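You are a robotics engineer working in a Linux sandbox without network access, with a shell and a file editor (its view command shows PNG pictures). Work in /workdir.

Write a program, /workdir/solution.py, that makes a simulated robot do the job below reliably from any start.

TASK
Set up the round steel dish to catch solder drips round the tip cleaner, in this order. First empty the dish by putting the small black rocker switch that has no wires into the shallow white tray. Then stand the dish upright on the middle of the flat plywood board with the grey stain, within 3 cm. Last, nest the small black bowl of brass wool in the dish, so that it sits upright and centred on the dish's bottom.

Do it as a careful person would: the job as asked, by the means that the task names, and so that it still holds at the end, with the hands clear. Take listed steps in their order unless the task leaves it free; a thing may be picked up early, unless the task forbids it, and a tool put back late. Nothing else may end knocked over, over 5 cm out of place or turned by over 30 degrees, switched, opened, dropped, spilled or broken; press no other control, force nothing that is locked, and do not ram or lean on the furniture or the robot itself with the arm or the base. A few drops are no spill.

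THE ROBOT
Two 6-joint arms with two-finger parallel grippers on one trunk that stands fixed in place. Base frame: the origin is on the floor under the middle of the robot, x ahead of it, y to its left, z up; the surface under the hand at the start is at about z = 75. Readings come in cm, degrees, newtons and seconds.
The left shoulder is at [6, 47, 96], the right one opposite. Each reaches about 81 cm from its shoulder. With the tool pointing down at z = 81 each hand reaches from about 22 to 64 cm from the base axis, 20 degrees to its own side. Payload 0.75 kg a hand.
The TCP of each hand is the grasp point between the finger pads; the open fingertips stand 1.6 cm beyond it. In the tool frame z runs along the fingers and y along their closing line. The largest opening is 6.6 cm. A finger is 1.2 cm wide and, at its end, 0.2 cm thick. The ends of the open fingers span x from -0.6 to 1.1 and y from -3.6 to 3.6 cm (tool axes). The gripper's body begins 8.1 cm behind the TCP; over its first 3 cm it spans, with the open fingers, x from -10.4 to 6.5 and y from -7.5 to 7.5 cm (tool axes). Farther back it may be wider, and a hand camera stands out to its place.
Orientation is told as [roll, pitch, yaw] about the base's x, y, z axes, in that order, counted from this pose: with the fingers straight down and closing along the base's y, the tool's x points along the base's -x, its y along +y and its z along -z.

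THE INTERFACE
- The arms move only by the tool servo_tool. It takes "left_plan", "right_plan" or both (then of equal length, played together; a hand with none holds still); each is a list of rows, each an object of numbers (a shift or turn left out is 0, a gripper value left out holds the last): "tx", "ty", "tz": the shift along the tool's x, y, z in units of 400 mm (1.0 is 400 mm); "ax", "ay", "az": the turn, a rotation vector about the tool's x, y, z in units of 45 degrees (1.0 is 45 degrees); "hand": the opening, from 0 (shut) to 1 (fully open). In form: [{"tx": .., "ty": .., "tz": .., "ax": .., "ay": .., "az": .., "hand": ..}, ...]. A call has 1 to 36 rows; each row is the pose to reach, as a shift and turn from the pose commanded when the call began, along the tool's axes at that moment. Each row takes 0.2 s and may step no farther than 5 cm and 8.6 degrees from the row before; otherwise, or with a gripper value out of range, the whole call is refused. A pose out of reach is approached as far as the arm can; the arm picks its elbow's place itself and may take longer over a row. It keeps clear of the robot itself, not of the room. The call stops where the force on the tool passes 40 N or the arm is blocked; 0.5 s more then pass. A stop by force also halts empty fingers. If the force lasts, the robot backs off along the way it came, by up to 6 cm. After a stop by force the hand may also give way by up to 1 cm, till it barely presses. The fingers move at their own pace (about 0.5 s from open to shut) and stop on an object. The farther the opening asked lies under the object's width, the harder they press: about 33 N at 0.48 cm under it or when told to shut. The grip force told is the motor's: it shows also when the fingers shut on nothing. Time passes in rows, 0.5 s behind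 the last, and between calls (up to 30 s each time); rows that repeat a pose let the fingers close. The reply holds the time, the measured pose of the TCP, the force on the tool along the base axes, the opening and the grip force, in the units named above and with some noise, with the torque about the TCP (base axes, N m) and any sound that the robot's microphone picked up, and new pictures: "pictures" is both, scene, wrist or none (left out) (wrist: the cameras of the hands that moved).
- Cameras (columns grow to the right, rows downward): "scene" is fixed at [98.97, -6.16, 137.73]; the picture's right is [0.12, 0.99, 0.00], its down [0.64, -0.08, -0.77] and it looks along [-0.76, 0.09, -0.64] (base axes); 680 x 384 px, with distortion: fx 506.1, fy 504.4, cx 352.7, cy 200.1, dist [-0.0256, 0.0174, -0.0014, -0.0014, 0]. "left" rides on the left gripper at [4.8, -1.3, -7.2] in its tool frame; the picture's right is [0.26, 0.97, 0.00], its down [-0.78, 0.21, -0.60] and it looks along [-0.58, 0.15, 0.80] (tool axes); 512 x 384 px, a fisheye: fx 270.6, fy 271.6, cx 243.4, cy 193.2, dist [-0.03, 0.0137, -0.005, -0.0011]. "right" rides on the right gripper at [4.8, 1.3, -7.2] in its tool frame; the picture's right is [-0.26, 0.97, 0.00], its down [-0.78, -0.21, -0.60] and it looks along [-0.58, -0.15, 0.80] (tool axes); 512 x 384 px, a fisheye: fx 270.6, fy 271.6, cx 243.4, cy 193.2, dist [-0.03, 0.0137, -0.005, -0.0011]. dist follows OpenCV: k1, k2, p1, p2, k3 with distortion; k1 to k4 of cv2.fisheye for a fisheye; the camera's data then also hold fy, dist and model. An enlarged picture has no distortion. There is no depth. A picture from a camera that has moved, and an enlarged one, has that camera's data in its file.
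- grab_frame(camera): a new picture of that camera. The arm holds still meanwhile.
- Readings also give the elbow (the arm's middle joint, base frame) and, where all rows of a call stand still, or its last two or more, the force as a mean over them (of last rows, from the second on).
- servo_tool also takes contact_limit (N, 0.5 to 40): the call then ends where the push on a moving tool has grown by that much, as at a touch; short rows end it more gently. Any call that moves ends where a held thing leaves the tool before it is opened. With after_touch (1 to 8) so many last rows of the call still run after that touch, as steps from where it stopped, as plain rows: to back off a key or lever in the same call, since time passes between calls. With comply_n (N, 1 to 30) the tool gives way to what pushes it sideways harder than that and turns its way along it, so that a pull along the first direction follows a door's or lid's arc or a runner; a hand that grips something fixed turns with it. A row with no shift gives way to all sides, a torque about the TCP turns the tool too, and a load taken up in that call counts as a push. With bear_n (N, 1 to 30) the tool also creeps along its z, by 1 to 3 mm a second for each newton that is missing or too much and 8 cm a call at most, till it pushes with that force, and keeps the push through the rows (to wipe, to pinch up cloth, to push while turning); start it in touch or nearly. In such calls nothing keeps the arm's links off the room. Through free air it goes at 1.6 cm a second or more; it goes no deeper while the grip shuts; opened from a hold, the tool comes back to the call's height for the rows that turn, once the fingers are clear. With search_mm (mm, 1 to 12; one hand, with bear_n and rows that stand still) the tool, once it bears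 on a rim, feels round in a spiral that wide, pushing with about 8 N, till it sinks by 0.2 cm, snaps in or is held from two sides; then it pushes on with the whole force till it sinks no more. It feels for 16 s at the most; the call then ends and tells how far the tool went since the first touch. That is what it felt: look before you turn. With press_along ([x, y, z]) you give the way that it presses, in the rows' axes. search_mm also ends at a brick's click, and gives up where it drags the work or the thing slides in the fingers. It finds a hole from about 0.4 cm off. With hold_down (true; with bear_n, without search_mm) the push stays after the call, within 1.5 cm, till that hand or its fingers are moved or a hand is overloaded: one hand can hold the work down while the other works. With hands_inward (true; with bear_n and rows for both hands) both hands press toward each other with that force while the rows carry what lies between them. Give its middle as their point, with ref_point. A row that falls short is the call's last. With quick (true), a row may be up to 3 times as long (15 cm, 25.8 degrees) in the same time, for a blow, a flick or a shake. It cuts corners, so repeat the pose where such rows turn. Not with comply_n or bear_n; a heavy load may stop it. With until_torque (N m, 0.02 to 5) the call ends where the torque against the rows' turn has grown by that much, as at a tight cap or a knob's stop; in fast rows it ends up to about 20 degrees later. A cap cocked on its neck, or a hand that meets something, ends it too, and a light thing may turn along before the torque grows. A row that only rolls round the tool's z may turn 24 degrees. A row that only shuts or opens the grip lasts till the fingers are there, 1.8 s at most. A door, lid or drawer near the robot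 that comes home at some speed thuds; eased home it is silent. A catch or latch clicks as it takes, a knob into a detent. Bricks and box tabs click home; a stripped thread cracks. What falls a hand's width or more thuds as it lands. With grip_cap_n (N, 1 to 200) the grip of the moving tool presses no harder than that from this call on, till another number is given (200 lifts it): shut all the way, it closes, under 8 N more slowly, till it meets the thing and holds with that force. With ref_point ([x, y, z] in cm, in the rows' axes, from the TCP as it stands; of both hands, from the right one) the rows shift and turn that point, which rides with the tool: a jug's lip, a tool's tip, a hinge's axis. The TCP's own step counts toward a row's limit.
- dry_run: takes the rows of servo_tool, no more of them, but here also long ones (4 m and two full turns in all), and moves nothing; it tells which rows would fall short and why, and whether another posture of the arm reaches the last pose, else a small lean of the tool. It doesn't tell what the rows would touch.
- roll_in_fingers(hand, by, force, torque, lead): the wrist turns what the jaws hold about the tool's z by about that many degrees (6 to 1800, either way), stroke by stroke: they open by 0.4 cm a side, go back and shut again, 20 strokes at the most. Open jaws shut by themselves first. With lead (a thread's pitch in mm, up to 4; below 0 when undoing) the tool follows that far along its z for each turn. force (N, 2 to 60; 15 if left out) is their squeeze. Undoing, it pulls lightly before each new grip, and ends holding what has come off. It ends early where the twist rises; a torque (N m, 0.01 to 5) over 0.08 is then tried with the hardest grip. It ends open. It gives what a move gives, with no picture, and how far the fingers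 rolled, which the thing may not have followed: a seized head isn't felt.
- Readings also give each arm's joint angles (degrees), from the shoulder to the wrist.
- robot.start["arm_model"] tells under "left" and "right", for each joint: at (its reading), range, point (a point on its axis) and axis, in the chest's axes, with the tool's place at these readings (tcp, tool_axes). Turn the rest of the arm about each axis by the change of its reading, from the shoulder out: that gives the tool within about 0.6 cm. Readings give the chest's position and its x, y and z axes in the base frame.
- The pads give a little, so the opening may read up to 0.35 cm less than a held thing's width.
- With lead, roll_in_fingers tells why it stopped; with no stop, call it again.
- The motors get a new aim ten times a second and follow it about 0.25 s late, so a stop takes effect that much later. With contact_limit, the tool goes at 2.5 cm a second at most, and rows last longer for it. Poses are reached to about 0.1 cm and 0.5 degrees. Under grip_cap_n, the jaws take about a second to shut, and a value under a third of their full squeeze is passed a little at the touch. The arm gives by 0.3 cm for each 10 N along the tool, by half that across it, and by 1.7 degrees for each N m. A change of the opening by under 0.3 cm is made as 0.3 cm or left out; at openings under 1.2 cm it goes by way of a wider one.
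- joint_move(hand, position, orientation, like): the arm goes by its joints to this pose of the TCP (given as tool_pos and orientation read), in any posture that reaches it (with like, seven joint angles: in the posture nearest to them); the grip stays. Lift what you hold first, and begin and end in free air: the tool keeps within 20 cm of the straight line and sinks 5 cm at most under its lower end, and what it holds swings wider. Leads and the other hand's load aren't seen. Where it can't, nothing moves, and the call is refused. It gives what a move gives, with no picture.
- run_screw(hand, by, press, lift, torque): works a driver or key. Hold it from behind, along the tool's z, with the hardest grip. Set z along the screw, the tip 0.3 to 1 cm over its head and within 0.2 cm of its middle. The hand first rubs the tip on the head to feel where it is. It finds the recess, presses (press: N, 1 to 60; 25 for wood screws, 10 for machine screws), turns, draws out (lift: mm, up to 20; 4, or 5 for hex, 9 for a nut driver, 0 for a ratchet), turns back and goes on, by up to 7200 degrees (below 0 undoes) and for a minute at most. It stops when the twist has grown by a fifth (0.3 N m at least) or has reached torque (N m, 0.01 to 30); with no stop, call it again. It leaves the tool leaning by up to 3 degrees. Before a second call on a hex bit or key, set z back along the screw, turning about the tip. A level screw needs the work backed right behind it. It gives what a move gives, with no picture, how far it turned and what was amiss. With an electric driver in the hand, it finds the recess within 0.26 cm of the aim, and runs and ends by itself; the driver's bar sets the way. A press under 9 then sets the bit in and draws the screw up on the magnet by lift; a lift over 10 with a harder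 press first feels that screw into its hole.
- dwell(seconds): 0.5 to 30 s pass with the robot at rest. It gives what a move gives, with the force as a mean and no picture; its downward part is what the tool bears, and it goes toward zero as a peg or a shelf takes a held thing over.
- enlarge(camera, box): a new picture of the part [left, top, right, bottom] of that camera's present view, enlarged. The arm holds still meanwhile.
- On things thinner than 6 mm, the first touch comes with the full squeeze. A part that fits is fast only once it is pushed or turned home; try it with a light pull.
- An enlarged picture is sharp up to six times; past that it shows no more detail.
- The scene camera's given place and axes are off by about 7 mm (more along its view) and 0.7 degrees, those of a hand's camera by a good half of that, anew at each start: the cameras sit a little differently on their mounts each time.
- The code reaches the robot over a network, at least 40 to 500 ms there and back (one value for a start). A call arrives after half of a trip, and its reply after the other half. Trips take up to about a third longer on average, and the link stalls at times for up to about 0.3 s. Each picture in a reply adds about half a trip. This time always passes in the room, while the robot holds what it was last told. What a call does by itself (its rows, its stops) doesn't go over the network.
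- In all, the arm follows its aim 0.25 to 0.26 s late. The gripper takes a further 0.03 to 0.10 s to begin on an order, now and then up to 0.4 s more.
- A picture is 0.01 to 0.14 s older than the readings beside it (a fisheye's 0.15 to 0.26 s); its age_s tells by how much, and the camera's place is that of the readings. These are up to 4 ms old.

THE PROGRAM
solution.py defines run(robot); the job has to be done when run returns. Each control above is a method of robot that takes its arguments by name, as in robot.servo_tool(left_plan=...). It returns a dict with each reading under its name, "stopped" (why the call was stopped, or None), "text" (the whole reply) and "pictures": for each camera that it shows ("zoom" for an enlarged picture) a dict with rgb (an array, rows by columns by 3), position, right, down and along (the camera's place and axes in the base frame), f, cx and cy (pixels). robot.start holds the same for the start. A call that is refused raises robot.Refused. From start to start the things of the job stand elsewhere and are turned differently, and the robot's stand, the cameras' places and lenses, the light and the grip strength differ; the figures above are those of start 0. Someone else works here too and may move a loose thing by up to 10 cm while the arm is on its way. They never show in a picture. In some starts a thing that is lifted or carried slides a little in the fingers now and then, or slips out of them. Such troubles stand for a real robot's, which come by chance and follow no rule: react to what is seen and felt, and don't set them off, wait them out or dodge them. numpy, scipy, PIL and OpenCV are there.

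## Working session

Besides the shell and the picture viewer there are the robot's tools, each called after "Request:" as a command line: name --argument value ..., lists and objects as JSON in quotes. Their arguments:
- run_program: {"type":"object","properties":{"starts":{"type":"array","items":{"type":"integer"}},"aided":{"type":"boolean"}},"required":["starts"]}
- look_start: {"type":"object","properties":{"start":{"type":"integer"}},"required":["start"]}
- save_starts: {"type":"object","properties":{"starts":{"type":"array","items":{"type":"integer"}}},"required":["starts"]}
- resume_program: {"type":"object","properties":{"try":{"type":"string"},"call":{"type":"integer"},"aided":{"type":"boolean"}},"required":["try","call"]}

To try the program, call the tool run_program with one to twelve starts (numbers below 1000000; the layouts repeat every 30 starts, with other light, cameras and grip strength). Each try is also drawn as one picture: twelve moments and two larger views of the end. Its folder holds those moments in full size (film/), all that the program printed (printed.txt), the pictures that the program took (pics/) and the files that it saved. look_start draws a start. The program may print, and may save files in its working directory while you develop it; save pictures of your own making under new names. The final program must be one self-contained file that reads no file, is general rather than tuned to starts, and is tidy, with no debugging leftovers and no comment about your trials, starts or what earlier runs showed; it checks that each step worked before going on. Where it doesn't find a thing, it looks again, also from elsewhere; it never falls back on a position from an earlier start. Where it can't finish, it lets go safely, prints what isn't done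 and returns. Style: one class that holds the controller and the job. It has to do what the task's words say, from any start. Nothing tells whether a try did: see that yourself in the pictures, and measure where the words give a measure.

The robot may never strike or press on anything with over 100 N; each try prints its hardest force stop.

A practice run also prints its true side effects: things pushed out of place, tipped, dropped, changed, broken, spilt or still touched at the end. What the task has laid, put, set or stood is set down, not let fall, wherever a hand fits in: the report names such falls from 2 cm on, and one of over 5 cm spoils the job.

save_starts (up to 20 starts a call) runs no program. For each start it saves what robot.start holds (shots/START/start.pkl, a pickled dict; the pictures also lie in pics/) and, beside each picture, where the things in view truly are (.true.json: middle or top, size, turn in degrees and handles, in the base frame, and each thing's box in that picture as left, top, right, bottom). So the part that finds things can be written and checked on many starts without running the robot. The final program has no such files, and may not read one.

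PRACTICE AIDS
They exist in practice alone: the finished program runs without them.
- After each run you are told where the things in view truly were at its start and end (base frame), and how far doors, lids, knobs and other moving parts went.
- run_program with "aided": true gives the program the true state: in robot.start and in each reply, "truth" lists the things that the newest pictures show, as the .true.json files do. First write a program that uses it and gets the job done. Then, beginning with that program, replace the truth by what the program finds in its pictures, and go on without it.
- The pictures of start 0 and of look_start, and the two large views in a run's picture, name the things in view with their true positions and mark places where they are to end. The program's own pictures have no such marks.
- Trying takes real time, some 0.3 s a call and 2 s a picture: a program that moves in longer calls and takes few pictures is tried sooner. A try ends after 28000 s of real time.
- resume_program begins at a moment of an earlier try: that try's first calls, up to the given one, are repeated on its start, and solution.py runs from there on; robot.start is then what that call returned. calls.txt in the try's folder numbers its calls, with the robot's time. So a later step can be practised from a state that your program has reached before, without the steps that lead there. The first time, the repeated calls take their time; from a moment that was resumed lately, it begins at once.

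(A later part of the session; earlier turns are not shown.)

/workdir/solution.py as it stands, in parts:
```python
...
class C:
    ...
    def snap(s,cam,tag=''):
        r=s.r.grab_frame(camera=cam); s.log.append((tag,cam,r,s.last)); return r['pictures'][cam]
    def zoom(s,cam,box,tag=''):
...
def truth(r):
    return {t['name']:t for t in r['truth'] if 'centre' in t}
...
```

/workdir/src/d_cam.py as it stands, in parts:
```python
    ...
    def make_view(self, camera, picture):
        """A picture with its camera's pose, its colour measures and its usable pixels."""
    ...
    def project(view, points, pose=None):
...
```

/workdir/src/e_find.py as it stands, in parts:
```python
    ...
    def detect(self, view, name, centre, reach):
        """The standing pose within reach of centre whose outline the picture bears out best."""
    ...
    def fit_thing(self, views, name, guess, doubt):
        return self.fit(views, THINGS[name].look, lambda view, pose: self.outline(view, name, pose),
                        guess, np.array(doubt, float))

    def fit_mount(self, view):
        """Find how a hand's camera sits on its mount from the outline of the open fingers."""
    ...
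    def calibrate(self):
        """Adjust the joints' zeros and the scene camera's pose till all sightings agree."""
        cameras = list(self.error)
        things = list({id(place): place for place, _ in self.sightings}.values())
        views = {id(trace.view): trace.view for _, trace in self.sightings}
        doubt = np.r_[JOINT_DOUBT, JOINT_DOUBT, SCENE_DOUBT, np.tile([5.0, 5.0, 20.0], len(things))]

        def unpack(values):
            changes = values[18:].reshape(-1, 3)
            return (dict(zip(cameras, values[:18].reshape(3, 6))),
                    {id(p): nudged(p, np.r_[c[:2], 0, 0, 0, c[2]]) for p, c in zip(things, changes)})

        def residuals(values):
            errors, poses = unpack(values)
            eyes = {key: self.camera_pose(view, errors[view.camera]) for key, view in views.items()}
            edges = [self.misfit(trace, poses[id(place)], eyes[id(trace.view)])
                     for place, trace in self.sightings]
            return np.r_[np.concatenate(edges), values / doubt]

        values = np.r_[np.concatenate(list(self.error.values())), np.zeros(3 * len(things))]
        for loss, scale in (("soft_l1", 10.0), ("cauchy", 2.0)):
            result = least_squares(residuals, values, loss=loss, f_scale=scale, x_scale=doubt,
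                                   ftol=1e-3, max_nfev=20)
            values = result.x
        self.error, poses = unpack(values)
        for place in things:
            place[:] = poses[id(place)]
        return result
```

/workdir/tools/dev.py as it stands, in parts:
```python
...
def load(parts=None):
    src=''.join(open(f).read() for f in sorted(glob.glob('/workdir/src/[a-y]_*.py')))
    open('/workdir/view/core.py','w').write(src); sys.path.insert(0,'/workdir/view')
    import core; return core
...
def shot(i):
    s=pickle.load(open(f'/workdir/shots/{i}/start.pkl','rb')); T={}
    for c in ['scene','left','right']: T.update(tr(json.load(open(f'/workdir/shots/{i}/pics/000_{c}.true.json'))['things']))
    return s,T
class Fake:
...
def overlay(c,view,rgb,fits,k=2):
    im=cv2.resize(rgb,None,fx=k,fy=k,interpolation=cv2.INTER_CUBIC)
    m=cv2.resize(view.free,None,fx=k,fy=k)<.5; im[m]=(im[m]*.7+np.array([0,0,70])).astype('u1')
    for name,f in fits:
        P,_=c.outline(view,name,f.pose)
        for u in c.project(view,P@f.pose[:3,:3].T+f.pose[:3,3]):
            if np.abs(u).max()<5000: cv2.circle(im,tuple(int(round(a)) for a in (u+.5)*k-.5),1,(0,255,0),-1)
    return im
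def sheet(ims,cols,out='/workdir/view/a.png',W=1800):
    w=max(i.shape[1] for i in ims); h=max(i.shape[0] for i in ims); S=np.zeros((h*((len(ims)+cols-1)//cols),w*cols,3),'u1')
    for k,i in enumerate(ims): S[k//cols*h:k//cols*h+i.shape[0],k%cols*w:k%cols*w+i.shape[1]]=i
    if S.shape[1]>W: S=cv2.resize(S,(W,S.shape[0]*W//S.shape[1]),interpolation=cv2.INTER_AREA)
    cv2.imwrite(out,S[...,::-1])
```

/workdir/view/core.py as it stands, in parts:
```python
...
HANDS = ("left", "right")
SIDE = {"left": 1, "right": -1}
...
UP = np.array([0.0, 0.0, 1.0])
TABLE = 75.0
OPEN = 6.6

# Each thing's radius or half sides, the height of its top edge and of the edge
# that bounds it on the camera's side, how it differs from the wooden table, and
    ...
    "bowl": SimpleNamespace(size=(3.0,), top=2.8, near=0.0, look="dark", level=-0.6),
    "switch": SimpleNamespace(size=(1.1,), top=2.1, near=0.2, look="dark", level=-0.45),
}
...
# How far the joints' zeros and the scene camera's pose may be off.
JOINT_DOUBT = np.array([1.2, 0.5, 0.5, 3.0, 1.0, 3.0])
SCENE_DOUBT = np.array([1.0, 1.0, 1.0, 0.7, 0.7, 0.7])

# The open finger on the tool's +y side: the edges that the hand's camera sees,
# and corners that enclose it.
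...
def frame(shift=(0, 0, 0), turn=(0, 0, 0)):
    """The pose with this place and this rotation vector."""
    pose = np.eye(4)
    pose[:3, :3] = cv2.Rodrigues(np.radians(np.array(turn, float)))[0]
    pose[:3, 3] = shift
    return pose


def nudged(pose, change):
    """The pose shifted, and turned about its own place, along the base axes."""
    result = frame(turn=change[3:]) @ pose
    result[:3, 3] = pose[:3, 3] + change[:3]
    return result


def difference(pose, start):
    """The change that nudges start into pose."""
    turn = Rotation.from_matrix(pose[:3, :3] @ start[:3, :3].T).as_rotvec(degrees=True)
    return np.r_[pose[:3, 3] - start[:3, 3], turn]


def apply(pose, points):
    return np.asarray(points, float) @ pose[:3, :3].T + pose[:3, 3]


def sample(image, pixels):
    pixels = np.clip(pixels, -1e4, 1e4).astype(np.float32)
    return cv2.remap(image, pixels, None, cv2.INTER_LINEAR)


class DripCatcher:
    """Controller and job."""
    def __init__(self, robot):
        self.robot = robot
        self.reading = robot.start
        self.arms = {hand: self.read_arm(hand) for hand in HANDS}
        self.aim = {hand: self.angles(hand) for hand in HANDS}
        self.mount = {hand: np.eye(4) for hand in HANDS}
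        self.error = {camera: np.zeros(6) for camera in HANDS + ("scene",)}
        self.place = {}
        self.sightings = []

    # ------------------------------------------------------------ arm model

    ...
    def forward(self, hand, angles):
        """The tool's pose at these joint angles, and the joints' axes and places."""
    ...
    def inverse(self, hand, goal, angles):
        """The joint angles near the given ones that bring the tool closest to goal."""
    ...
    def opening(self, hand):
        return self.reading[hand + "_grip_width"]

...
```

View /workdir/view/a.png

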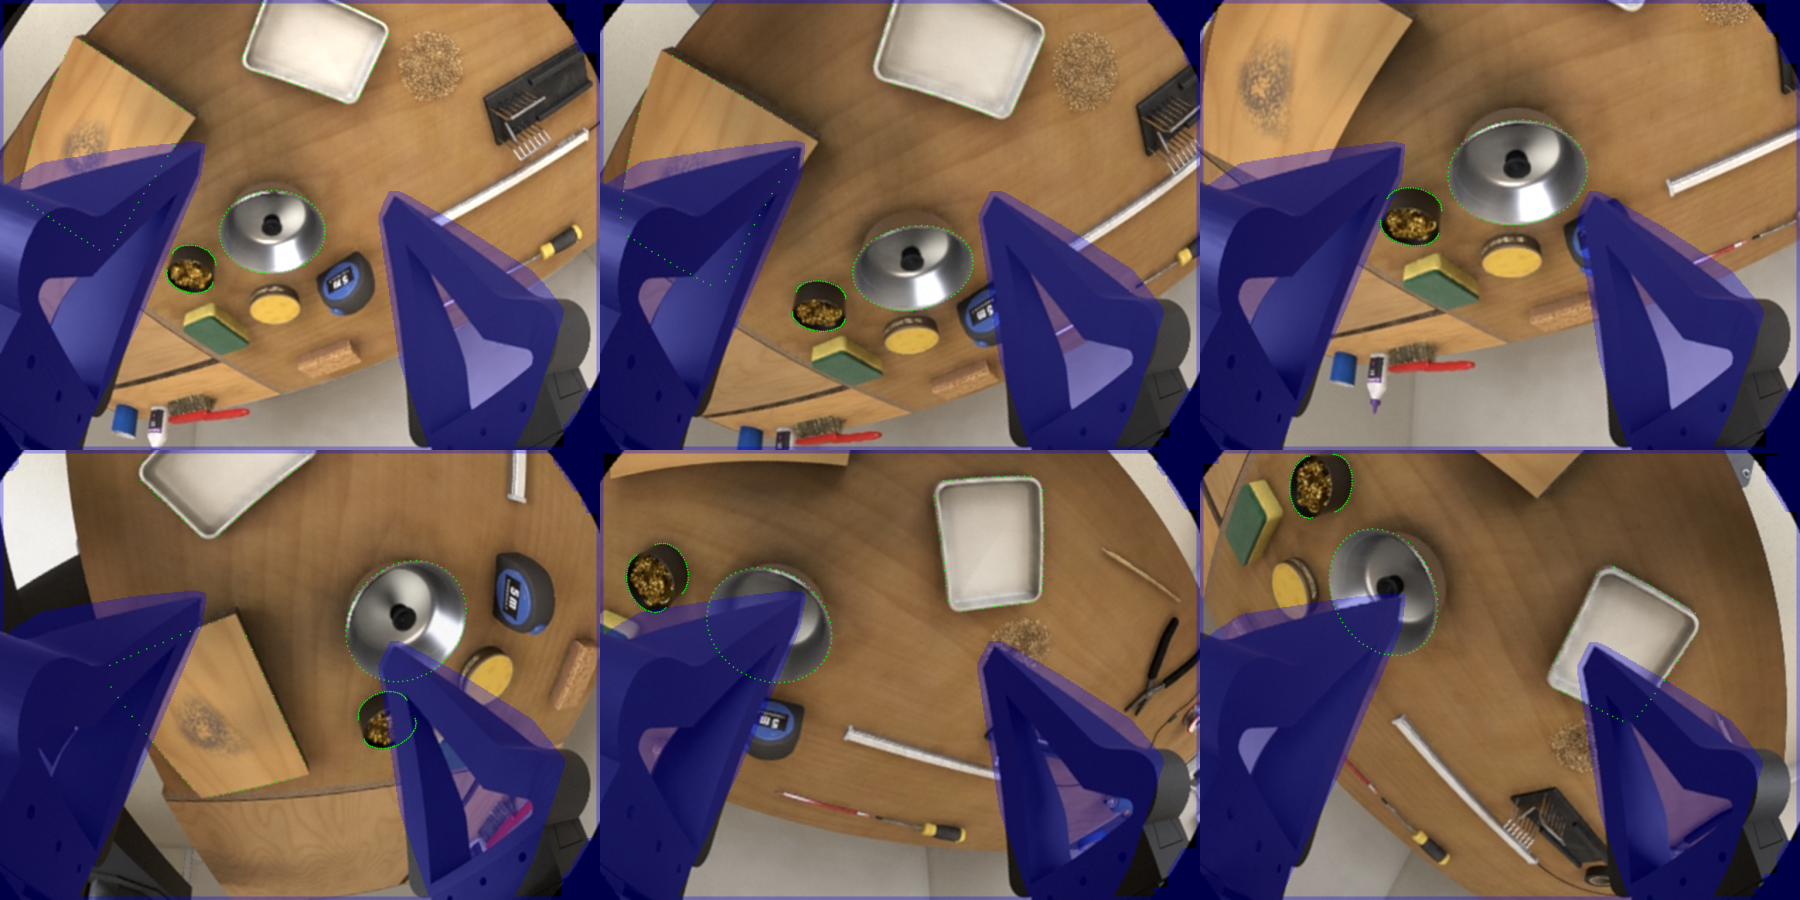

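```bash
cd /workdir; python3 - <<'EOF'
p='src/a_head.py'; s=open(p).read()
s=s.replace('''JOINT_DOUBT = np.array([1.2, 0.5, 0.5, 3.0, 1.0, 3.0])''','''JOINT_DOUBT = np.array([1.2, 0.4, 0.4, 3.0, 1.0, 3.0])''')
s=s.replace('''# The open finger''','''# Friction holds each joint this far behind its aim while it falls or rises.
LAG_FALLING = np.array([-0.1, -1.4, -0.3, -0.1, -0.95, -0.2])
LAG_RISING = np.array([0.1, 0.2, 0.4, 0.05, -0.55, 0.2])

# The point between the pads that grips, in the tool's frame.
PADS = np.array([0.25, 0.0, 0.7])

# The open finger''')
s=s.replace('''def sample(image''','''def pointing(point, heading, lean, roll=0.0):
    """The tool's pose with the fingers down, leaning towards heading."""
    return frame(point, heading * UP) @ frame(turn=(0, 180 - lean, 0)) @ frame(turn=roll * UP)


def sample(image''')
s=s.replace('''        self.sightings = []
''','''        self.sightings = []
        self.held = {}
''')
s=s.replace('''OPEN = 6.6
''','''OPEN = 6.6
BENCH = np.array([46.0, 1.0, TABLE])
''')
open(p,'w').write(s)
p='src/e_find.py'; s=open(p).read()
s=s.replace("return np.r_[np.concatenate(edges), values / doubt]","return np.r_[np.concatenate(edges) / 3, values / doubt]").replace('(("soft_l1", 10.0), ("cauchy", 2.0))','(("soft_l1", 4.0), ("cauchy", 1.0))')
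open(p,'w').write(s)
EOF
cat > src/c_move.py <<'EOF'
    # --------------------------------------------------------------- motion

    def follow(self, hand, poses):
        """Run the tool through these poses, one a row, leading each joint by its lag."""
        error, angles = self.error[hand], self.angles(hand)
        lag, aims = self.aim[hand] - angles, []
        for pose in poses:
            wanted = self.inverse(hand, pose, angles + error) - error
            lag = np.where(wanted > angles + 0.01, np.maximum(lag, LAG_RISING), lag)
            lag = np.where(wanted < angles - 0.01, np.minimum(lag, LAG_FALLING), lag)
            angles = wanted
            aims.append(wanted + lag)
        for first in range(0, len(aims), 36):
            origin, rows = np.linalg.inv(self.forward(hand, self.aim[hand])[0]), []
            for aim in aims[first:first + 36]:
                step = difference(origin @ self.forward(hand, aim)[0], np.eye(4))
                values = (step / [40, 40, 40, 45, 45, 45]).tolist()
                rows.append(dict(zip(("tx", "ty", "tz", "ax", "ay", "az"), values)))
            self.reading = self.robot.servo_tool(**{hand + "_plan": rows})
            self.aim[hand] = self.angles(hand) if self.reading["stopped"] else aim
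            if self.reading["stopped"]:
                return False
        return True

    def line(self, hand, goal, pace):
        """Poses from here to goal that start and end gently, at most pace (cm) apart."""
        start = self.tool(hand)
        change = difference(goal, start)
        length = max(np.linalg.norm(change[:3]), np.linalg.norm(change[3:]) / 2.5)
        share = np.linspace(0, 1, int(1.5 * length / pace) + 3)[1:]
        return [nudged(start, change * s * s * (3 - 2 * s)) for s in share]

    def move(self, hand, goal, pace=2.0, within=None):
        """Go straight to goal; with within (cm), close in on it. Returns how far off it ends."""
        for _ in range(4):
            free = self.follow(hand, self.line(hand, goal, pace))
            off = np.linalg.norm(difference(goal, self.tool(hand)) * [1, 1, 1, 0.05, 0.05, 0.05])
            if not free or within is None or off < within or off > 1.2:
                break
        return off

    def grip(self, hand, width, force=200):
        rows = [{"hand": width / OPEN}] * 2
        self.reading = self.robot.servo_tool(**{hand + "_plan": rows}, grip_cap_n=force)

    def strain(self, hand, pose):
        """How awkward a pose is for an arm: about 0 when easy, over 10 when out of reach."""
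        arm = self.arms[hand]
        upper, fore, tool = np.linalg.norm(
            np.diff(np.vstack([arm.points[[1, 2, 4]], arm.tool[:3, 3]]), axis=0), axis=1)
        x, y, z = apply(pose, -tool * UP) - arm.points[1]
        span = np.linalg.norm([x, y, z])
        slope = np.arccos(min((span ** 2 + fore ** 2 - upper ** 2) / (2 * span * fore), 1.0))
        slope -= np.arcsin(z / span)
        heading = frame(turn=np.degrees(np.arctan2(y, x)) * UP)
        ahead, aside, above = (heading @ frame(turn=(0, np.degrees(slope), 0)))[:3, :3].T @ pose[:3, 2]
        bend, twist = np.degrees([np.arccos(ahead), np.arctan2(aside, -above)])
        roll = np.degrees(np.arccos(np.clip(-heading[:3, 0] @ pose[:3, 0], -1, 1)))
        return (max(span - upper - fore + 4.0, 0) ** 2 * 1.5 + (max(22 - bend, 0) / 8) ** 2
                + (twist / 50) ** 2 + (roll / 150) ** 2 + (max(roll - 105, 0) / 10) ** 2)

    def heading(self, hand, point):
        x, y, _ = point - self.arms[hand].points[1]
        return np.degrees(np.arctan2(y, x))

    def park(self, hand):
        """Lift the hand clear of the things and out of the cameras' way."""
        tool = self.tool(hand)
        if tool[2, 3] < TABLE + 10:
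            self.move(hand, tool @ frame(UP * (TABLE + 11 - tool[2, 3]) / tool[2, 2]), 1.0)
        point = np.array([26.0, SIDE[hand] * 30.0, TABLE + 27])
        if np.linalg.norm(self.tool(hand)[:3, 3] - point) > 3:
            self.move(hand, pointing(point, self.heading(hand, point), 0))

    def look_at(self, hand, point, roll=0.0):
        """Hold the hand high with its camera on point, and take a picture."""
        shoulder, heading = self.arms[hand].points[1], self.heading(hand, point)
        distance = np.linalg.norm((point - shoulder)[:2])
        out = np.clip(distance - 6, 25, 52)
        lean = np.clip(np.degrees(np.arctan2(distance - 4 - out, 37)), 0, 30)
        wrist = apply(frame([*shoulder[:2], TABLE + 38], heading * UP), [out, 0, 0])
        self.move(hand, pointing(wrist, heading, lean, roll) @ frame(20 * UP))
        return self.look(hand)

EOF
cat >> src/d_cam.py <<'EOF'
    def look(self, camera):
        return self.make_view(camera, self.robot.grab_frame(camera=camera)["pictures"][camera])

    def zoom(self, centre, reach):
        """The scene camera's enlarged view of what lies within reach of centre."""
        angle = np.radians(np.arange(0, 360, 15))
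        ring = centre + reach * np.c_[np.cos(angle), np.sin(angle), 0 * angle]
        whole = self.make_view("scene", self.robot.start["pictures"]["scene"])
        pixels, size = self.project(whole, np.vstack([ring, ring + 4 * UP])), whole.free.shape[::-1]
        low = np.clip(pixels.min(axis=0), 0, np.subtract(size, 40))
        high = np.clip(pixels.max(axis=0), low + 39, size)
        reply = self.robot.enlarge(camera="scene", box=[int(value) for value in (*low, *high)])
        return self.make_view("scene", reply["pictures"]["zoom"])

EOF
cat > src/z_dev.py <<'EOF'


import pickle as _pk, time as _tm
np.set_printoptions(linewidth=220, suppress=True, precision=2)
_NAMES={'steel dish':'dish','sleeve tray':'tray','plywood offcut':'board','brass wool tip cleaner':'bowl','spare rocker switch':'switch'}
class Dev(DripCatcher):
    def __init__(s, robot):
        s.log=[]; s.truth={}; s.tag=''; s.calls=0; me=s
        class Spy:
            start=robot.start; Refused=robot.Refused
            def __getattr__(_, name):
                def call(**k):
                    r=getattr(robot,name)(**k); me.calls+=1
                    T={_NAMES[t['name']]:t for t in r.get('truth',[]) or [] if 'centre' in t and t['name'] in _NAMES}
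                    if r.get('pictures'):
                        for n,t in T.items():
                            o=me.truth.get(n)
                            if o and n not in me.held.values() and np.linalg.norm(np.subtract(o['centre'],t['centre']))>.25: print('   ## truth',n,o['centre'],'->',t['centre'],'tilt',t['tilt'])
                        me.truth.update(T)
                        cam=k['camera']; pic=dict(list(r['pictures'].values())[0]); pic['rgb']=cv2.imencode('.png',pic['rgb'])[1]
                        me.log.append(dict(tag=me.tag,call=me.calls,cam=cam,pic=pic,reading={a:b for a,b in me.reading.items() if a not in('pictures','truth','arm_model')},truth=T,error={a:b.copy() for a,b in me.error.items()},mount={a:b.copy() for a,b in me.mount.items()},place={a:b.copy() for a,b in me.place.items()},held=dict(me.held)))
                    if r.get('stopped'): print('   !! stopped',r['stopped'])
                    return r
                return call
        super().__init__(Spy())
        s.truth={_NAMES[t['name']]:t for t in robot.start.get('truth',[]) if 'centre' in t and t['name'] in _NAMES}
    def move(s,hand,goal,pace=2.0,within=None):
        n=s.calls; off=super().move(hand,goal,pace,within)
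        print('  [%d] t=%.0f move'%(s.calls,s.reading['time']),hand,goal[:3,3],'lean %.0f'%np.degrees(np.arccos(-goal[2,2])),'n',s.calls-n,'err',difference(s.tool(hand),goal),'q',s.angles(hand).round(),'F',s.reading[hand+'_ft_force'],'w',s.opening(hand))
        return off
    def grip(s,hand,width,force=200):
        super().grip(hand,width,force); print('  [%d] grip'%s.calls,hand,width,force,'->',s.opening(hand),s.reading[hand+'_grasp_force'])
    def calibrate(s):
        t=_tm.time(); o=super().calibrate(); print('  calib',s.error,'n',len(s.sightings),'med %.2f'%(3*np.median(np.abs(o.fun))),'%.1fs'%(_tm.time()-t)); return o
    def spot(s,view,name,*a,**k):
        f=super().spot(view,name,*a,**k); t=s.truth.get(name)
        print('  [%d] spot'%s.calls,view.camera,name,None if f is None else ('%s sc %.2f seen %.2f sup %.2f'%(f.pose[:3,3],f.score,f.seen,f.support),'' if t is None else 'err %s'%(f.pose[:3,3]-[*t['centre'][:2],t['foot_top_z'][0]])))
        return f
def run(robot):
    d=Dev(robot)
    try: d.run()
    finally: _pk.dump((robot.start,d.log),open('log.pkl','wb'))
EOF
cat > src/f_job.py <<'EOF'
    def spot(self, view, name, centre, reach, doubt=(2, 2, 0.3, 1, 1, 10)):
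        """Find a standing thing within reach of centre in one view, or return None."""
        score, pose = self.detect(view, name, centre, reach)
        if score < 0.6:
            return None
        found = self.fit_thing([view], name, pose, doubt)
        found.score = score
        return found if found.support > 0.6 and found.seen > 0.35 else None

    def get_bearings(self):
        names = ("dish", "tray", "board", "bowl")
        for hand in HANDS:
            self.grip(hand, OPEN)
            self.park(hand)
        view = self.zoom(BENCH, 30)
        for name in names:
            found = self.spot(view, name, BENCH, 32)
            self.place[name] = frame(np.r_[found.pose[:2, 3], TABLE], difference(found.pose, np.eye(4))[5] * UP)
            self.sightings.append((self.place[name], found.traces[0]))
        for hand in HANDS:
            order = ("tray", "dish", "board", "bowl") if hand == "left" else ("board", "bowl", "dish", "tray")
            for target, roll in zip(order, (0, 35, -35, 0)):
                view = self.look_at(hand, self.place[target][:3, 3], roll)
                self.fit_mount(view)
                for name in names:
                    found = self.spot(view, name, self.place[name][:3, 3], 6, (2, 2, 2, 4, 4, 10))
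                    if found:
                        self.sightings.append((self.place[name], found.traces[0]))
            self.park(hand)
        self.calibrate()

    def grasps(self, name):
        """Ways to hold a thing: (cost, the tool's pose in the thing's frame)."""
        for lean in range(0, 41, 4):
            if name == "dish":
                for side in (1, -1):
                    pose = (frame([5.2, 0, 2.9], (0, 11, 0)) @ pointing((0, 0, 0), 90 * side, lean))
                    yield (lean / 18) ** 2, pose @ frame(-PADS)
            else:
                height = (0.4 if name == "switch" else 1.0) + np.cos(np.radians(lean)) + 0.6 * np.sin(np.radians(lean))
                yield (lean / 22) ** 2, pointing(height * UP, 0, lean) @ frame(-PADS)

    def best_pose(self, hand, point, grasp):
        """The least strain and the tool's pose for holding a round thing upright at point."""
        options = [frame(point, yaw * UP) @ grasp for yaw in self.heading(hand, point) + np.arange(0, 360, 15)]
        return min(((self.strain(hand, pose), pose) for pose in options), key=lambda option: option[0])

    def plan(self, name, start, end):
        options = []
        for hand in HANDS:
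            for cost, grasp in self.grasps(name):
                strain, pose = self.best_pose(hand, start, grasp)
                options.append((cost + strain + self.best_pose(hand, end, grasp)[0], hand, pose))
        return min(options, key=lambda option: option[0])

    def carry(self, hand, name, goal, grasp):
        """Take the held thing to goal, rising over what stands in the way."""
        poses = self.line(hand, goal, 1.5)
        return self.follow(hand, poses)

    def bring(self, name, target, floor):
        self.tag = name + " plan"
        if name == "switch":
            centre = self.place["dish"][:3, 3] + 0.4 * UP
            self.place[name] = self.spot(self.zoom(centre, 10), name, centre, 3.5).pose
        start, end = self.place[name][:3, 3].copy(), self.place[target][:3, 3] + floor * UP
        cost, hand, pose = self.plan(name, start, end)
        print("plan", name, hand, cost)
        for back in (9, 4.5):
            for _ in range(3):
                self.tag = f"{name} hover {back}"
                self.move(hand, pose @ frame(-back * UP), 2.0 if back > 5 else 0.7, 0.3)
                found = self.spot(self.look(hand), name, start, 3) or self.spot(self.zoom(start, 15), name, start, 11)
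                shift = found.pose[:3, 3] - start
                start = start + shift * [1, 1, 0]
                pose[:2, 3] += shift[:2]
                if np.linalg.norm(shift[:2]) < 1:
                    break
                cost, hand, pose = self.plan(name, start, end)
        self.tag = name + " grasp"
        self.grip(hand, {"switch": 4.0, "dish": 3.0, "bowl": OPEN}[name])
        self.move(hand, pose @ frame(-3 * UP), 0.5, 0.1)
        self.move(hand, pose, 0.4, 0.12)
        self.spot(self.look(hand), name, start, 2)
        self.grip(hand, 0, {"switch": 15, "dish": 200, "bowl": 20}[name])
        self.held[hand] = name
        grasp = frame(-start) @ self.tool(hand)
        self.look(hand), self.zoom(start, 12)
        self.tag = name + " lifted"
        height = {"switch": 80.2, "dish": 78.2, "bowl": 82.2}[name]
        self.move(hand, frame([*start[:2], height]) @ grasp, 0.7, 0.3)
        self.look(hand), self.zoom(start + 3 * UP, 12)
        print(self.truth[name], np.r_[start[:2], height])
        goal = self.best_pose(hand, end, grasp)[1]
        self.tag = name + " over"
        self.move(hand, frame((height - end[2]) * UP) @ goal, 1.5, 0.2)
        self.look(hand), self.zoom(end, 16)
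        print(self.truth[name], np.r_[end[:2], height])
        self.tag = name + " down"
        self.move(hand, frame(0.5 * UP) @ goal, 0.5, 0.1)
        self.move(hand, goal, 0.2)
        self.look(hand), self.zoom(end, 12)
        self.grip(hand, {"switch": 4.0, "dish": 2.4, "bowl": OPEN}[name])
        del self.held[hand]
        self.tag = name + " released"
        self.move(hand, goal @ frame(-9 * UP), 0.7)
        self.grip(hand, OPEN)
        self.spot(self.look(hand), name, end, 3)
        self.park(hand)
        self.spot(self.zoom(end, 15), name, end, 3)
        self.place[name] = frame(end)

    def run(self):
        self.get_bearings()
        self.bring("switch", "tray", 0.4)
        self.bring("dish", "board", 1.8)
        self.bring("bowl", "dish", 0.4)
EOF
cat > tools/mk.sh <<'EOF'
#!/bin/sh
cd /workdir; cat src/[a-z]_*.py > solution.py; python3 -m py_compile solution.py
EOF
chmod +x tools/mk.sh; tools/mk.sh; cat > tools/t5.py <<'EOF'
from dev import *
K=load()
for i in range(20):
    s,T=shot(i); c=K.DripCatcher(Fake(s)); out='%2d'%i; t0=time.time()
    P={n:np.r_[T[n]['centre'][:2],T[n]['foot_top_z'][0]] for n in T}
    for n,e in (('switch',P['tray']+.4*K.UP),('dish',P['board']+1.8*K.UP),('bowl',P['board']+2.2*K.UP)):
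        cost,h,p=c.plan(n,P[n],e); g=c.best_pose(h,e,K.frame(-P[n])@p)[1]; q0=np.array([45,40,60,0,60,0.])
        out+=' | %s %.1f %s L%2.0f %s %s'%(n,cost,h[0],np.degrees(np.arccos(-p[2,2])),c.inverse(h,p,q0).round().astype(int),c.inverse(h,g,q0).round().astype(int))
    print(out,'%.1f'%(time.time()-t0))
EOF
cd tools; python3 t5.py
```

```text
 0 | switch 1.5 l L20 [42 57 55  0 48  0] [ 48  22 126 -37  21  74] | dish 0.2 l L12 [ 48  55  56  -7  60 -37] [ 73  54  53  -7  64 -33] | bowl 0.1 r L 4 [35 57 52  0 67  0] [ 55  29 102   0  45  -5] 0.3
 1 | switch 0.3 l L12 [38 55 57  0 56  0] [ 35  20 127  -4  22  11] | dish 0.1 l L11 [ 46  55  56 -11  66 -18] [ 65  50  60 -12  67 -10] | bowl 0.6 r L16 [38 57 53  0 54  0] [56 42 77 -3 44  9] 0.3
 2 | switch 0.3 l L12 [38 55 57  0 56  0] [ 40  23 121  -4  25  11] | dish 0.1 l L11 [30 55 56 11 66 17] [53 52 57 11 69  9] | bowl 0.4 r L12 [41 57 52  0 59  0] [58 35 91 -1 42  5] 0.3
 3 | switch 1.9 r L28 [45 60 51  0 41  0] [63 55 61  0 36  0] | dish 0.7 r L16 [ 46  56  53   6  55 -63] [ 53  18 122  -2  24 -38] | bowl 0.1 r L 8 [35 55 55  0 61  0] [ 47  26 107   1  39  -6] 0.3
 4 | switch 0.3 l L12 [38 55 57  0 56  0] [ 36  23 121  -4  25  11] | dish 0.1 l L11 [30 55 56 11 66 17] [53 51 59 12 68  9] | bowl 2.0 r L28 [43 57 56  0 39  0] [ 55  30 105  23  19 -37] 0.3
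 5 | switch 2.1 r L28 [45 60 51  0 41  0] [62 60 51  0 41  0] | dish 0.7 l L16 [ 46  56  53   6  55 -63] [ 70  48  66  -6  51 -22] | bowl 0.0 r L 0 [29 47 73  0 61  0] [55 37 86  0 57  0] 0.3
 6 | switch 2.0 r L28 [45 60 51  0 41  0] [61 52 67  0 33  0] | dish 0.7 r L16 [44 56 53 -6 55 63] [ 46  21 118   2  26  39] | bowl 0.0 r L 0 [28 53 59  0 67  0] [52 33 93  0 53  2] 0.3
 7 | switch 1.2 l L20 [42 57 55  0 48  0] [ 47  25 118 -22  19  42] | dish 0.3 l L12 [ 48  54  56  -7  60 -37] [ 70  53  56  -4  60 -51] | bowl 0.1 r L 8 [36 56 53  0 62  0] [ 53  28 103   1  41  -7] 0.3
 8 | switch 1.1 l L20 [42 57 55  0 48  0] [ 44  27 115 -21  21  40] | dish 0.2 l L12 [36 55 56  7 60 37] [55 52 58  9 62 23] | bowl 0.6 r L16 [40 56 55  0 53  0] [55 32 98 -3 35  8] 0.3
 9 | switch 3.1 l L32 [39 58 55  0 34  0] [ 50  45  83 -33  67 126] | dish 1.0 l L19 [ 41  57  53   4  52 -46] [ 66  55  53  -6  54 -16] | bowl 0.3 r L12 [30 54 58  0 56  0] [49 35 92  0 42  0] 0.3
10 | switch 0.6 l L12 [38 55 57  0 56  0] [ 45  15 137 -22  21  62] | dish 0.1 l L11 [30 55 56 11 66 17] [55 49 63 11 63 24] | bowl 0.6 r L16 [46 55 57  0 52  0] [57 31 99  0 34 -1] 0.3
11 | switch 2.8 l L28 [45 60 51  0 41  0] [  32   39   94   33   58 -122] | dish 0.7 l L16 [44 56 53 -6 55 63] [59 54 54  6 57 23] | bowl 0.0 r L 0 [30 40 85  0 55  0] [53 33 95  0 53  0] 0.3
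12 | switch 1.0 l L20 [42 57 55  0 48  0] [ 46  28 113  14  20 -26] | dish 1.4 l L23 [ 46  49  70  -1  39 -26] [ 65  55  53   6  50 -45] | bowl 0.6 r L16 [37 55 56  0 52  0] [ 47  27 107   4  30 -11] 0.3
13 | switch 3.1 l L32 [39 58 55  0 34  0] [ 53  42  88 -33  65 128] | dish 0.9 l L16 [ 40  57  51   6  56 -63] [ 65  53  55  -8  57 -15] | bowl 1.9 r L28 [35 58 55  0 39  0] [ 53  32 102 -18  20  28] 0.3
14 | switch 1.6 l L20 [42 57 55  0 48  0] [ 55  26 117 -31  41 114] | dish 0.2 l L12 [ 48  55  56  -7  60 -37] [ 70  49  63 -12  64   2] | bowl 0.0 r L 4 [35 54 58  0 64  0] [58 42 76  0 58 -6] 0.3
15 | switch 1.2 l L20 [35 59 51  0 51  0] [ 35  29 111   6  20 -12] | dish 0.2 l L11 [ 40  55  55  -7  61 -52] [ 65  52  57 -11  66 -24] | bowl 1.0 r L20 [34 58 51  0 51  0] [53 37 89  3 34 -7] 0.3
16 | switch 0.3 l L12 [38 55 57  0 56  0] [ 37  23 121  -4  24  11] | dish 0.1 l L11 [30 55 56 11 66 17] [ 45  38  84  13  59 -11] | bowl 0.3 r L12 [39 54 58  0 56  0] [64 53 55 -1 59  7] 0.3
17 | switch 0.3 l L12 [38 55 57  0 56  0] [ 38  29 110  -3  30  10] | dish 0.2 l L11 [30 55 56 11 66 17] [59 52 57  6 61 60] | bowl 0.6 r L16 [41 55 58  0 52  0] [ 53  29 104  -3  32   7] 0.3
18 | switch 1.4 l L20 [42 57 55  0 48  0] [ 59  23 123 -35  22  70] | dish 0.3 l L12 [36 54 56  7 60 37] [57 54 52  6 63 41] | bowl 0.1 r L 8 [32 54 58  0 60  0] [52 32 96  0 44 -2] 0.3
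19 | switch 4.9 l L40 [48 62 50  0 27  0] [  28   49   78   40   72 -127] | dish 0.2 r L11 [37 53 59  7 59 52] [ 41  32  95  13  55 -16] | bowl 0.0 r L 0 [29 53 60  0 67  0] [53 32 96  0 52  1] 0.3
```

```bash
cd /workdir; sed -i 's/max(span - upper - fore + 4.0, 0) \*\* 2 \* 1.5/max(span - upper - fore + 3.3, 0) ** 2 * 2/' src/c_move.py; tools/mk.sh
```

```text
(no output)
```

Request:
run_program --starts '[1]' --aided true

```text
start 1: the program crashed; ended at 66 s after 24 calls; force stops 0; side effects: none; picture: runs/006_start1/film.png
truly, at the start (base frame, cm): spare rocker switch middle [53.0, 10.0, 76.5], turned -90.0 degrees; sleeve tray top [36.1, 26.7, 75.4], turned -158.0 degrees; steel dish middle [53.0, 10.0, 77.0], turned -90.0 degrees; plywood offcut middle [38.0, -1.0, 75.9], turned -90.0 degrees; brass wool tip cleaner middle [54.9, -8.7, 76.4], turned -85.0 degrees; sleeve tray middle [36.1, 26.7, 75.8], turned -158.0 degrees; spare switch rocker middle [53.0, 10.0, 77.6], turned to -8.0 degrees (shut -8.0, open 8.0); wooden stick middle [31.0, 41.0, 75.2], turned -76.0 degrees; sponge middle [66.0, -9.0, 76.6]; wax tin middle [66.0, 2.0, 76.0], turned -90.0 degrees
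truly, at the end (base frame, cm): spare rocker switch middle [53.0, 10.0, 76.5], turned -90.0 degrees; sleeve tray top [36.1, 26.7, 75.4], turned -158.0 degrees; steel dish middle [53.0, 10.0, 77.0], turned -90.0 degrees; plywood offcut middle [38.0, -1.0, 75.9], turned -90.0 degrees; brass wool tip cleaner middle [54.9, -8.7, 76.4], turned -85.0 degrees; sleeve tray middle [36.1, 26.7, 75.8], turned -158.0 degrees; wooden stick middle [31.0, 41.0, 75.2], turned -76.0 degrees; pliers handle middle [36.8, 54.0, 75.5], turned to 41.0 degrees (shut 0.0, open 44.0); hinged desk lid middle [45.0, -48.0, 72.9], turned to -0.0 degrees (shut 0.0, open 80.0); spare switch rocker middle [53.0, 10.0, 77.6], turned to -8.0 degrees (shut -8.0, open 8.0); flat-nose pliers middle [37.4, 60.1, 75.6], turned -90.0 degrees; soldering iron rest middle [55.0, 47.9, 77.7], turned -86.0 degrees
truly, parts that move: spare switch rocker turns from -8 (shut) to 8 (open) degrees: -8 at the start, -8 to -8 on the way, -8 at the end; pliers handle turns from 0 (shut) to 44 (open) degrees: 41 at the start, 41 to 41 on the way, 41 at the end; hinged desk lid turns from 0 (shut) to 80 (open) degrees: -0 at the start, -0 to -0 on the way, -0 at the end; wired switch rocker turns from -8 (shut) to 8 (open) degrees: -8 at the start, -8 to -8 on the way, -8 at the end
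 sc 0.97 seen 0.79 sup 1.00', 'err [-0.19 -0.42 -0.34]')
  [16] spot right bowl ('[ 54.34 -10.23  74.11] sc 0.94 seen 0.60 sup 1.00', 'err [-0.56 -1.53 -0.89]')
  [17] t=46 move right [ 49.66 -12.89  93.29] lean 10 n 1 err [ 0.1   0.19  0.01  0.55 -0.36 -0.13] q [38. 36. 62.  0. 72. 35.] F [-19.6, -15.7, -5.0] w 6.59
  [18] spot right dish ('[53.66  9.51 75.38] sc 0.97 seen 1.00 sup 1.00', 'err [ 0.66 -0.49  0.38]')
  [18] spot right tray None
  [18] spot right board None
  [18] spot right bowl ('[54.61 -8.92 74.74] sc 1.00 seen 1.00 sup 0.96', 'err [-0.29 -0.22 -0.26]')
  [19] t=52 move right [44.79 -0.32 94.99] lean 26 n 1 err [ 0.27  0.11  0.66  0.81 -0.88 -0.27] q [ 50.  35.  62.  -0.  56. -35.] F [-14.3, -19.6, -3.9] w 6.59
  [20] spot right dish ('[52.71  9.43 74.7 ] sc 0.99 seen 1.00 sup 1.00', 'err [-0.29 -0.57 -0.3 ]')
  [20] spot right tray None
  [20] spot right board ('[37.19 -0.52 75.13] sc 0.89 seen 0.43 sup 1.00', 'err [-0.81  0.48  0.13]')
  [20] spot right bowl None
  [21] t=56 move right [29.42 10.41 95.68] lean 30 n 1 err [ 0.26  0.21  0.52  0.73 -0.85  0.09] q [68. 36. 62. -1. 52.  0.] F [-9.4, -23.6, -4.2] w 6.59
  [22] spot right dish ('[51.82  8.51 73.58] sc 0.62 seen 1.00 sup 0.94', 'err [-1.18 -1.49 -1.42]')
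  [22] spot right tray ('[35.66 25.64 75.02] sc 0.90 seen 1.00 sup 0.96', 'err [-0.44 -1.06  0.02]')
  [22] spot right board None
  [22] spot right bowl None
  [23] t=64 move right [ 26. -30. 102.] lean 0 n 1 err [ 0.1   0.01  0.38  1.47 -1.11  0.14] q [ 40. -19. 116.   0.  81.  -1.] F [9.7, 10.0, 3.5] w 6.59
  calib {'left': array([-0.99,  0.07, -0.48,  2.18,  0.28, -2.55]), 'right': array([ 0.55,  0.49, -1.38, -1.35,  0.39, -3.15]), 'scene': array([ 0.55,  0.11,  1.9 ,  0.19, -0.58, -0.38])} n 25 med 0.84 1.3s
  [24] spot scene switch None
Traceback (most recent call last):
  File "solution.py", line 648, in run
    try: d.run()
         ~~~~~^^
  File "solution.py", line 605, in run
    self.bring("switch", "tray", 0.4)
    ~~~~~~~~~~^^^^^^^^^^^^^^^^^^^^^^^
  File "solution.py", line 555, in bring
    self.place[name] = self.spot(self.zoom(centre, 10), name, centre, 3.5).pose
                       ^^^^^^^^^^^^^^^^^^^^^^^^^^^^^^^^^^^^^^^^^^^^^^^^^^^^^^^^
AttributeError: 'NoneType' object has no attribute 'pose'
```

```bash
cd /workdir; head -40 runs/006_start1/printed.txt | cut -c1-220; cat >> tools/dev.py <<'EOF'
def runlog(name):
    start,log=pickle.load(open(f'/workdir/runs/{name}/log.pkl','rb'))
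    for e in log: e['pic']['rgb']=cv2.imdecode(e['pic']['rgb'],cv2.IMREAD_COLOR)
    return start,log
def replay(K,start,e,c=None):
    c=c or K.DripCatcher(Fake(start)); c.reading=e['reading']; c.error=e['error']; c.mount=dict(e['mount']); c.place=e['place']
    return c,c.make_view(e['cam'],e['pic'])
def tpos(t): return np.r_[t['centre'][:2],t['foot_top_z'][0]]
EOF
cat > tools/t6.py <<'EOF'
from dev import *
K=load(); start,log=runlog('006_start1'); e=log[-1]; c,v=replay(K,start,e); T=e['truth']; ims=[]
sc,p=c.detect(v,'switch',tpos(T['switch']),3.5); f=c.fit_thing([v],'switch',p,[2,2,.3,1,1,10]); print(sc,f.seen,f.support,f.pose[:3,3])
ims.append(overlay(c,v,e['pic']['rgb'],[('switch',f)]))
e=log[0]; c,v=replay(K,start,e);ims.append(overlay(c,v,e['pic']['rgb'],[]))
sheet(ims,2)
EOF
cd tools; python3 t6.py
```

```text
  [1] grip left 6.6 200 -> 6.59 0.1
  [2] t=6 move left [ 26.  30. 102.] lean 0 n 1 err [-0.06 -0.03  0.83 -0.86 -0.71  0.06] q [ 40. -19. 115.   0.  82.   0.] F [8.4, -6.2, 4.0] w 6.59
  [3] grip right 6.6 200 -> 6.59 0.0
  [4] t=11 move right [ 26. -30. 102.] lean 0 n 1 err [ 0.15  0.08  0.32  1.26 -1.03 -0.06] q [ 40. -18. 116.   0.  81.  -0.] F [8.1, 8.0, 1.5] w 6.59
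  [5] spot scene dish ('[53.21  9.81 74.95] sc 0.98 seen 1.00 sup 0.96', 'err [ 0.21 -0.19 -0.05]')
  [5] spot scene tray ('[35.75 25.9  74.67] sc 0.90 seen 0.86 sup 0.96', 'err [-0.35 -0.8  -0.33]')
  [5] spot scene board ('[37.87 -1.52 74.42] sc 1.00 seen 1.00 sup 0.86', 'err [-0.13 -0.52 -0.58]')
  [5] spot scene bowl ('[55.16 -8.58 74.97] sc 1.00 seen 1.00 sup 0.99', 'err [ 0.26  0.12 -0.03]')
  [6] t=15 move left [31.73 28.75 93.03] lean 3 n 1 err [-0.28  0.07  0.28 -0.32 -0.27 -0.06] q [ 36.  -5. 121.   0.  60.   0.] F [1.2, -1.6, 6.4] w 6.59
  [7] spot left dish ('[53.53 10.89 74.45] sc 0.99 seen 1.00 sup 0.89', 'err [ 0.53  0.89 -0.55]')
  [7] spot left tray ('[36.24 27.38 75.04] sc 0.98 seen 1.00 sup 1.00', 'err [0.14 0.68 0.04]')
  [7] spot left board None
  [7] spot left bowl ('[55.12 -6.95 74.66] sc 0.93 seen 0.58 sup 1.00', 'err [ 0.22  1.75 -0.34]')
  [8] t=20 move left [48.58 13.46 93.12] lean 6 n 1 err [ 0.17 -0.01 -0.13  0.29  0.33  0.07] q [ 38.  36.  61.   0.  77. -35.] F [-16.7, 12.9, -2.6] w 6.59
  [9] spot left dish ('[53.29 10.6  74.88] sc 0.99 seen 1.00 sup 1.00', 'err [ 0.29  0.6  -0.12]')
  [9] spot left tray None
  [9] spot left board ('[38.6  -0.87 74.3 ] sc 0.90 seen 0.62 sup 1.00', 'err [ 0.6   0.13 -0.7 ]')
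  [9] spot left bowl ('[55.72 -8.11 74.39] sc 1.00 seen 1.00 sup 1.00', 'err [ 0.82  0.59 -0.61]')
  [10] t=25 move left [35.15  2.61 93.03] lean 3 n 1 err [ 0.03 -0.25  0.87 -0.56 -0.64 -0.25] q [57. 35. 61. -0. 80. 35.] F [-12.0, 19.8, -4.1] w 6.59
  [11] spot left dish ('[53.61 10.85 74.99] sc 0.88 seen 0.39 sup 0.97', 'err [ 0.61  0.85 -0.01]')
  [11] spot left tray ('[35.69 26.84 75.64] sc 0.97 seen 1.00 sup 0.95', 'err [-0.41  0.14  0.64]')
  [11] spot left board ('[38.56 -0.6  74.83] sc 0.98 seen 0.82 sup 1.00', 'err [ 0.56  0.4  -0.17]')
  [11] spot left bowl ('[55.75 -7.84 75.06] sc 0.99 seen 1.00 sup 0.96', 'err [0.85 0.86 0.06]')
  [12] t=29 move left [46.3   1.44 95.05] lean 26 n 1 err [-0.07 -0.12  0.76  0.01 -0.47  0.09] q [49. 35. 61. -0. 57.  0.] F [-14.7, 15.2, -2.1] w 6.59
  [13] spot left dish ('[52.76 10.21 75.08] sc 0.94 seen 0.60 sup 1.00', 'err [-0.24  0.21  0.08]')
  [13] spot left tray None
  [13] spot left board None
  [13] spot left bowl ('[55.29 -8.45 74.76] sc 0.99 seen 1.00 sup 1.00', 'err [ 0.39  0.25 -0.24]')
  [14] t=36 move left [ 26.  30. 102.] lean 0 n 1 err [ 0.22 -0.07  0.9  -0.91 -1.07  0.16] q [ 40. -18. 115.   0.  82.  -0.] F [8.3, -9.0, 2.7] w 6.59
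  [15] t=41 move right [35.04 -5.55 93.03] lean 3 n 1 err [ 0.22  0.08  0.44  0.76 -1.02  0.09] q [55. 29. 72. -0. 75.  0.] F [-12.4, -18.2, -2.8] w 6.59
  [16] spot right dish ('[53.13  8.27 74.52] sc 0.99 seen 1.00 sup 0.99', 'err [ 0.13 -1.73 -0.48]')
  [16] spot right tray None
  [16] spot right board ('[37.81 -1.42 74.66] sc 0.97 seen 0.79 sup 1.00', 'err [-0.19 -0.42 -0.34]')
  [16] spot right bowl ('[ 54.34 -10.23  74.11] sc 0.94 seen 0.60 sup 1.00', 'err [-0.56 -1.53 -0.89]')
  [17] t=46 move right [ 49.66 -12.89  93.29] lean 10 n 1 err [ 0.1   0.19  0.01  0.55 -0.36 -0.13] q [38. 36. 62.  0. 72. 35.] F [-19.6, -15.7, -5.0] w 6.59
  [18] spot right dish ('[53.66  9.51 75.38] sc 0.97 seen 1.00 sup 1.00', 'err [ 0.66 -0.49  0.38]')
  [18] spot right tray None
  [18] spot right board None
  [18] spot right bowl ('[54.61 -8.92 74.74] sc 1.00 seen 1.00 sup 0.96', 'err [-0.29 -0.22 -0.26]')
  [19] t=52 move right [44.79 -0.32 94.99] lean 26 n 1 err [ 0.27  0.11  0.66  0.81 -0.88 -0.27] q [ 50.  35.  62.  -0.  56. -35.] F [-14.3, -19.6, -3.9] w 6.59
0.8706352 1.0 0.611111111111111 [52.93  9.97 75.31]
```

View /workdir/view/a.png

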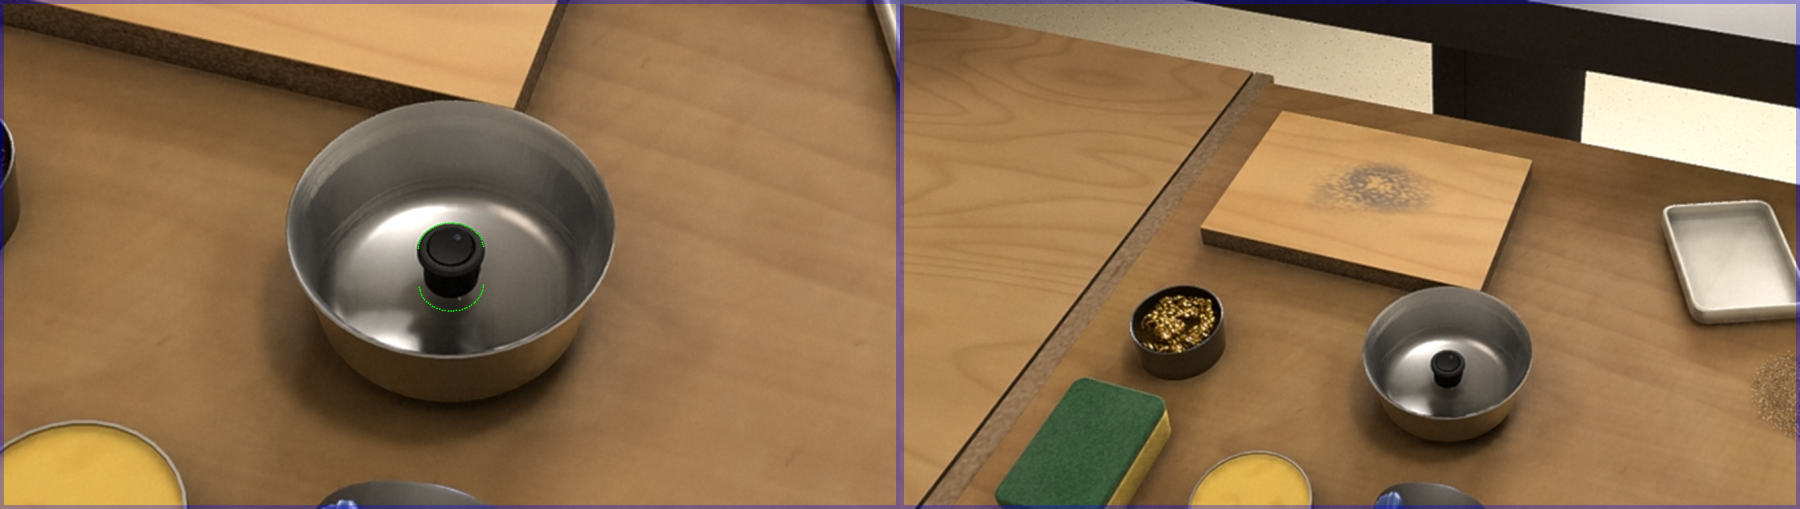

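```bash
cd /workdir; sed -i 's/size=(1.1,), top=2.1, near=0.2/size=(1.13,), top=2.05, near=0.85/' src/a_head.py; sed -i 's/self.zoom(BENCH, 30)/self.zoom(BENCH, 36)/; s/found.support > 0.6 and/found.support > 0.5 and/' src/f_job.py; tools/mk.sh
```

```text
(no output)
```

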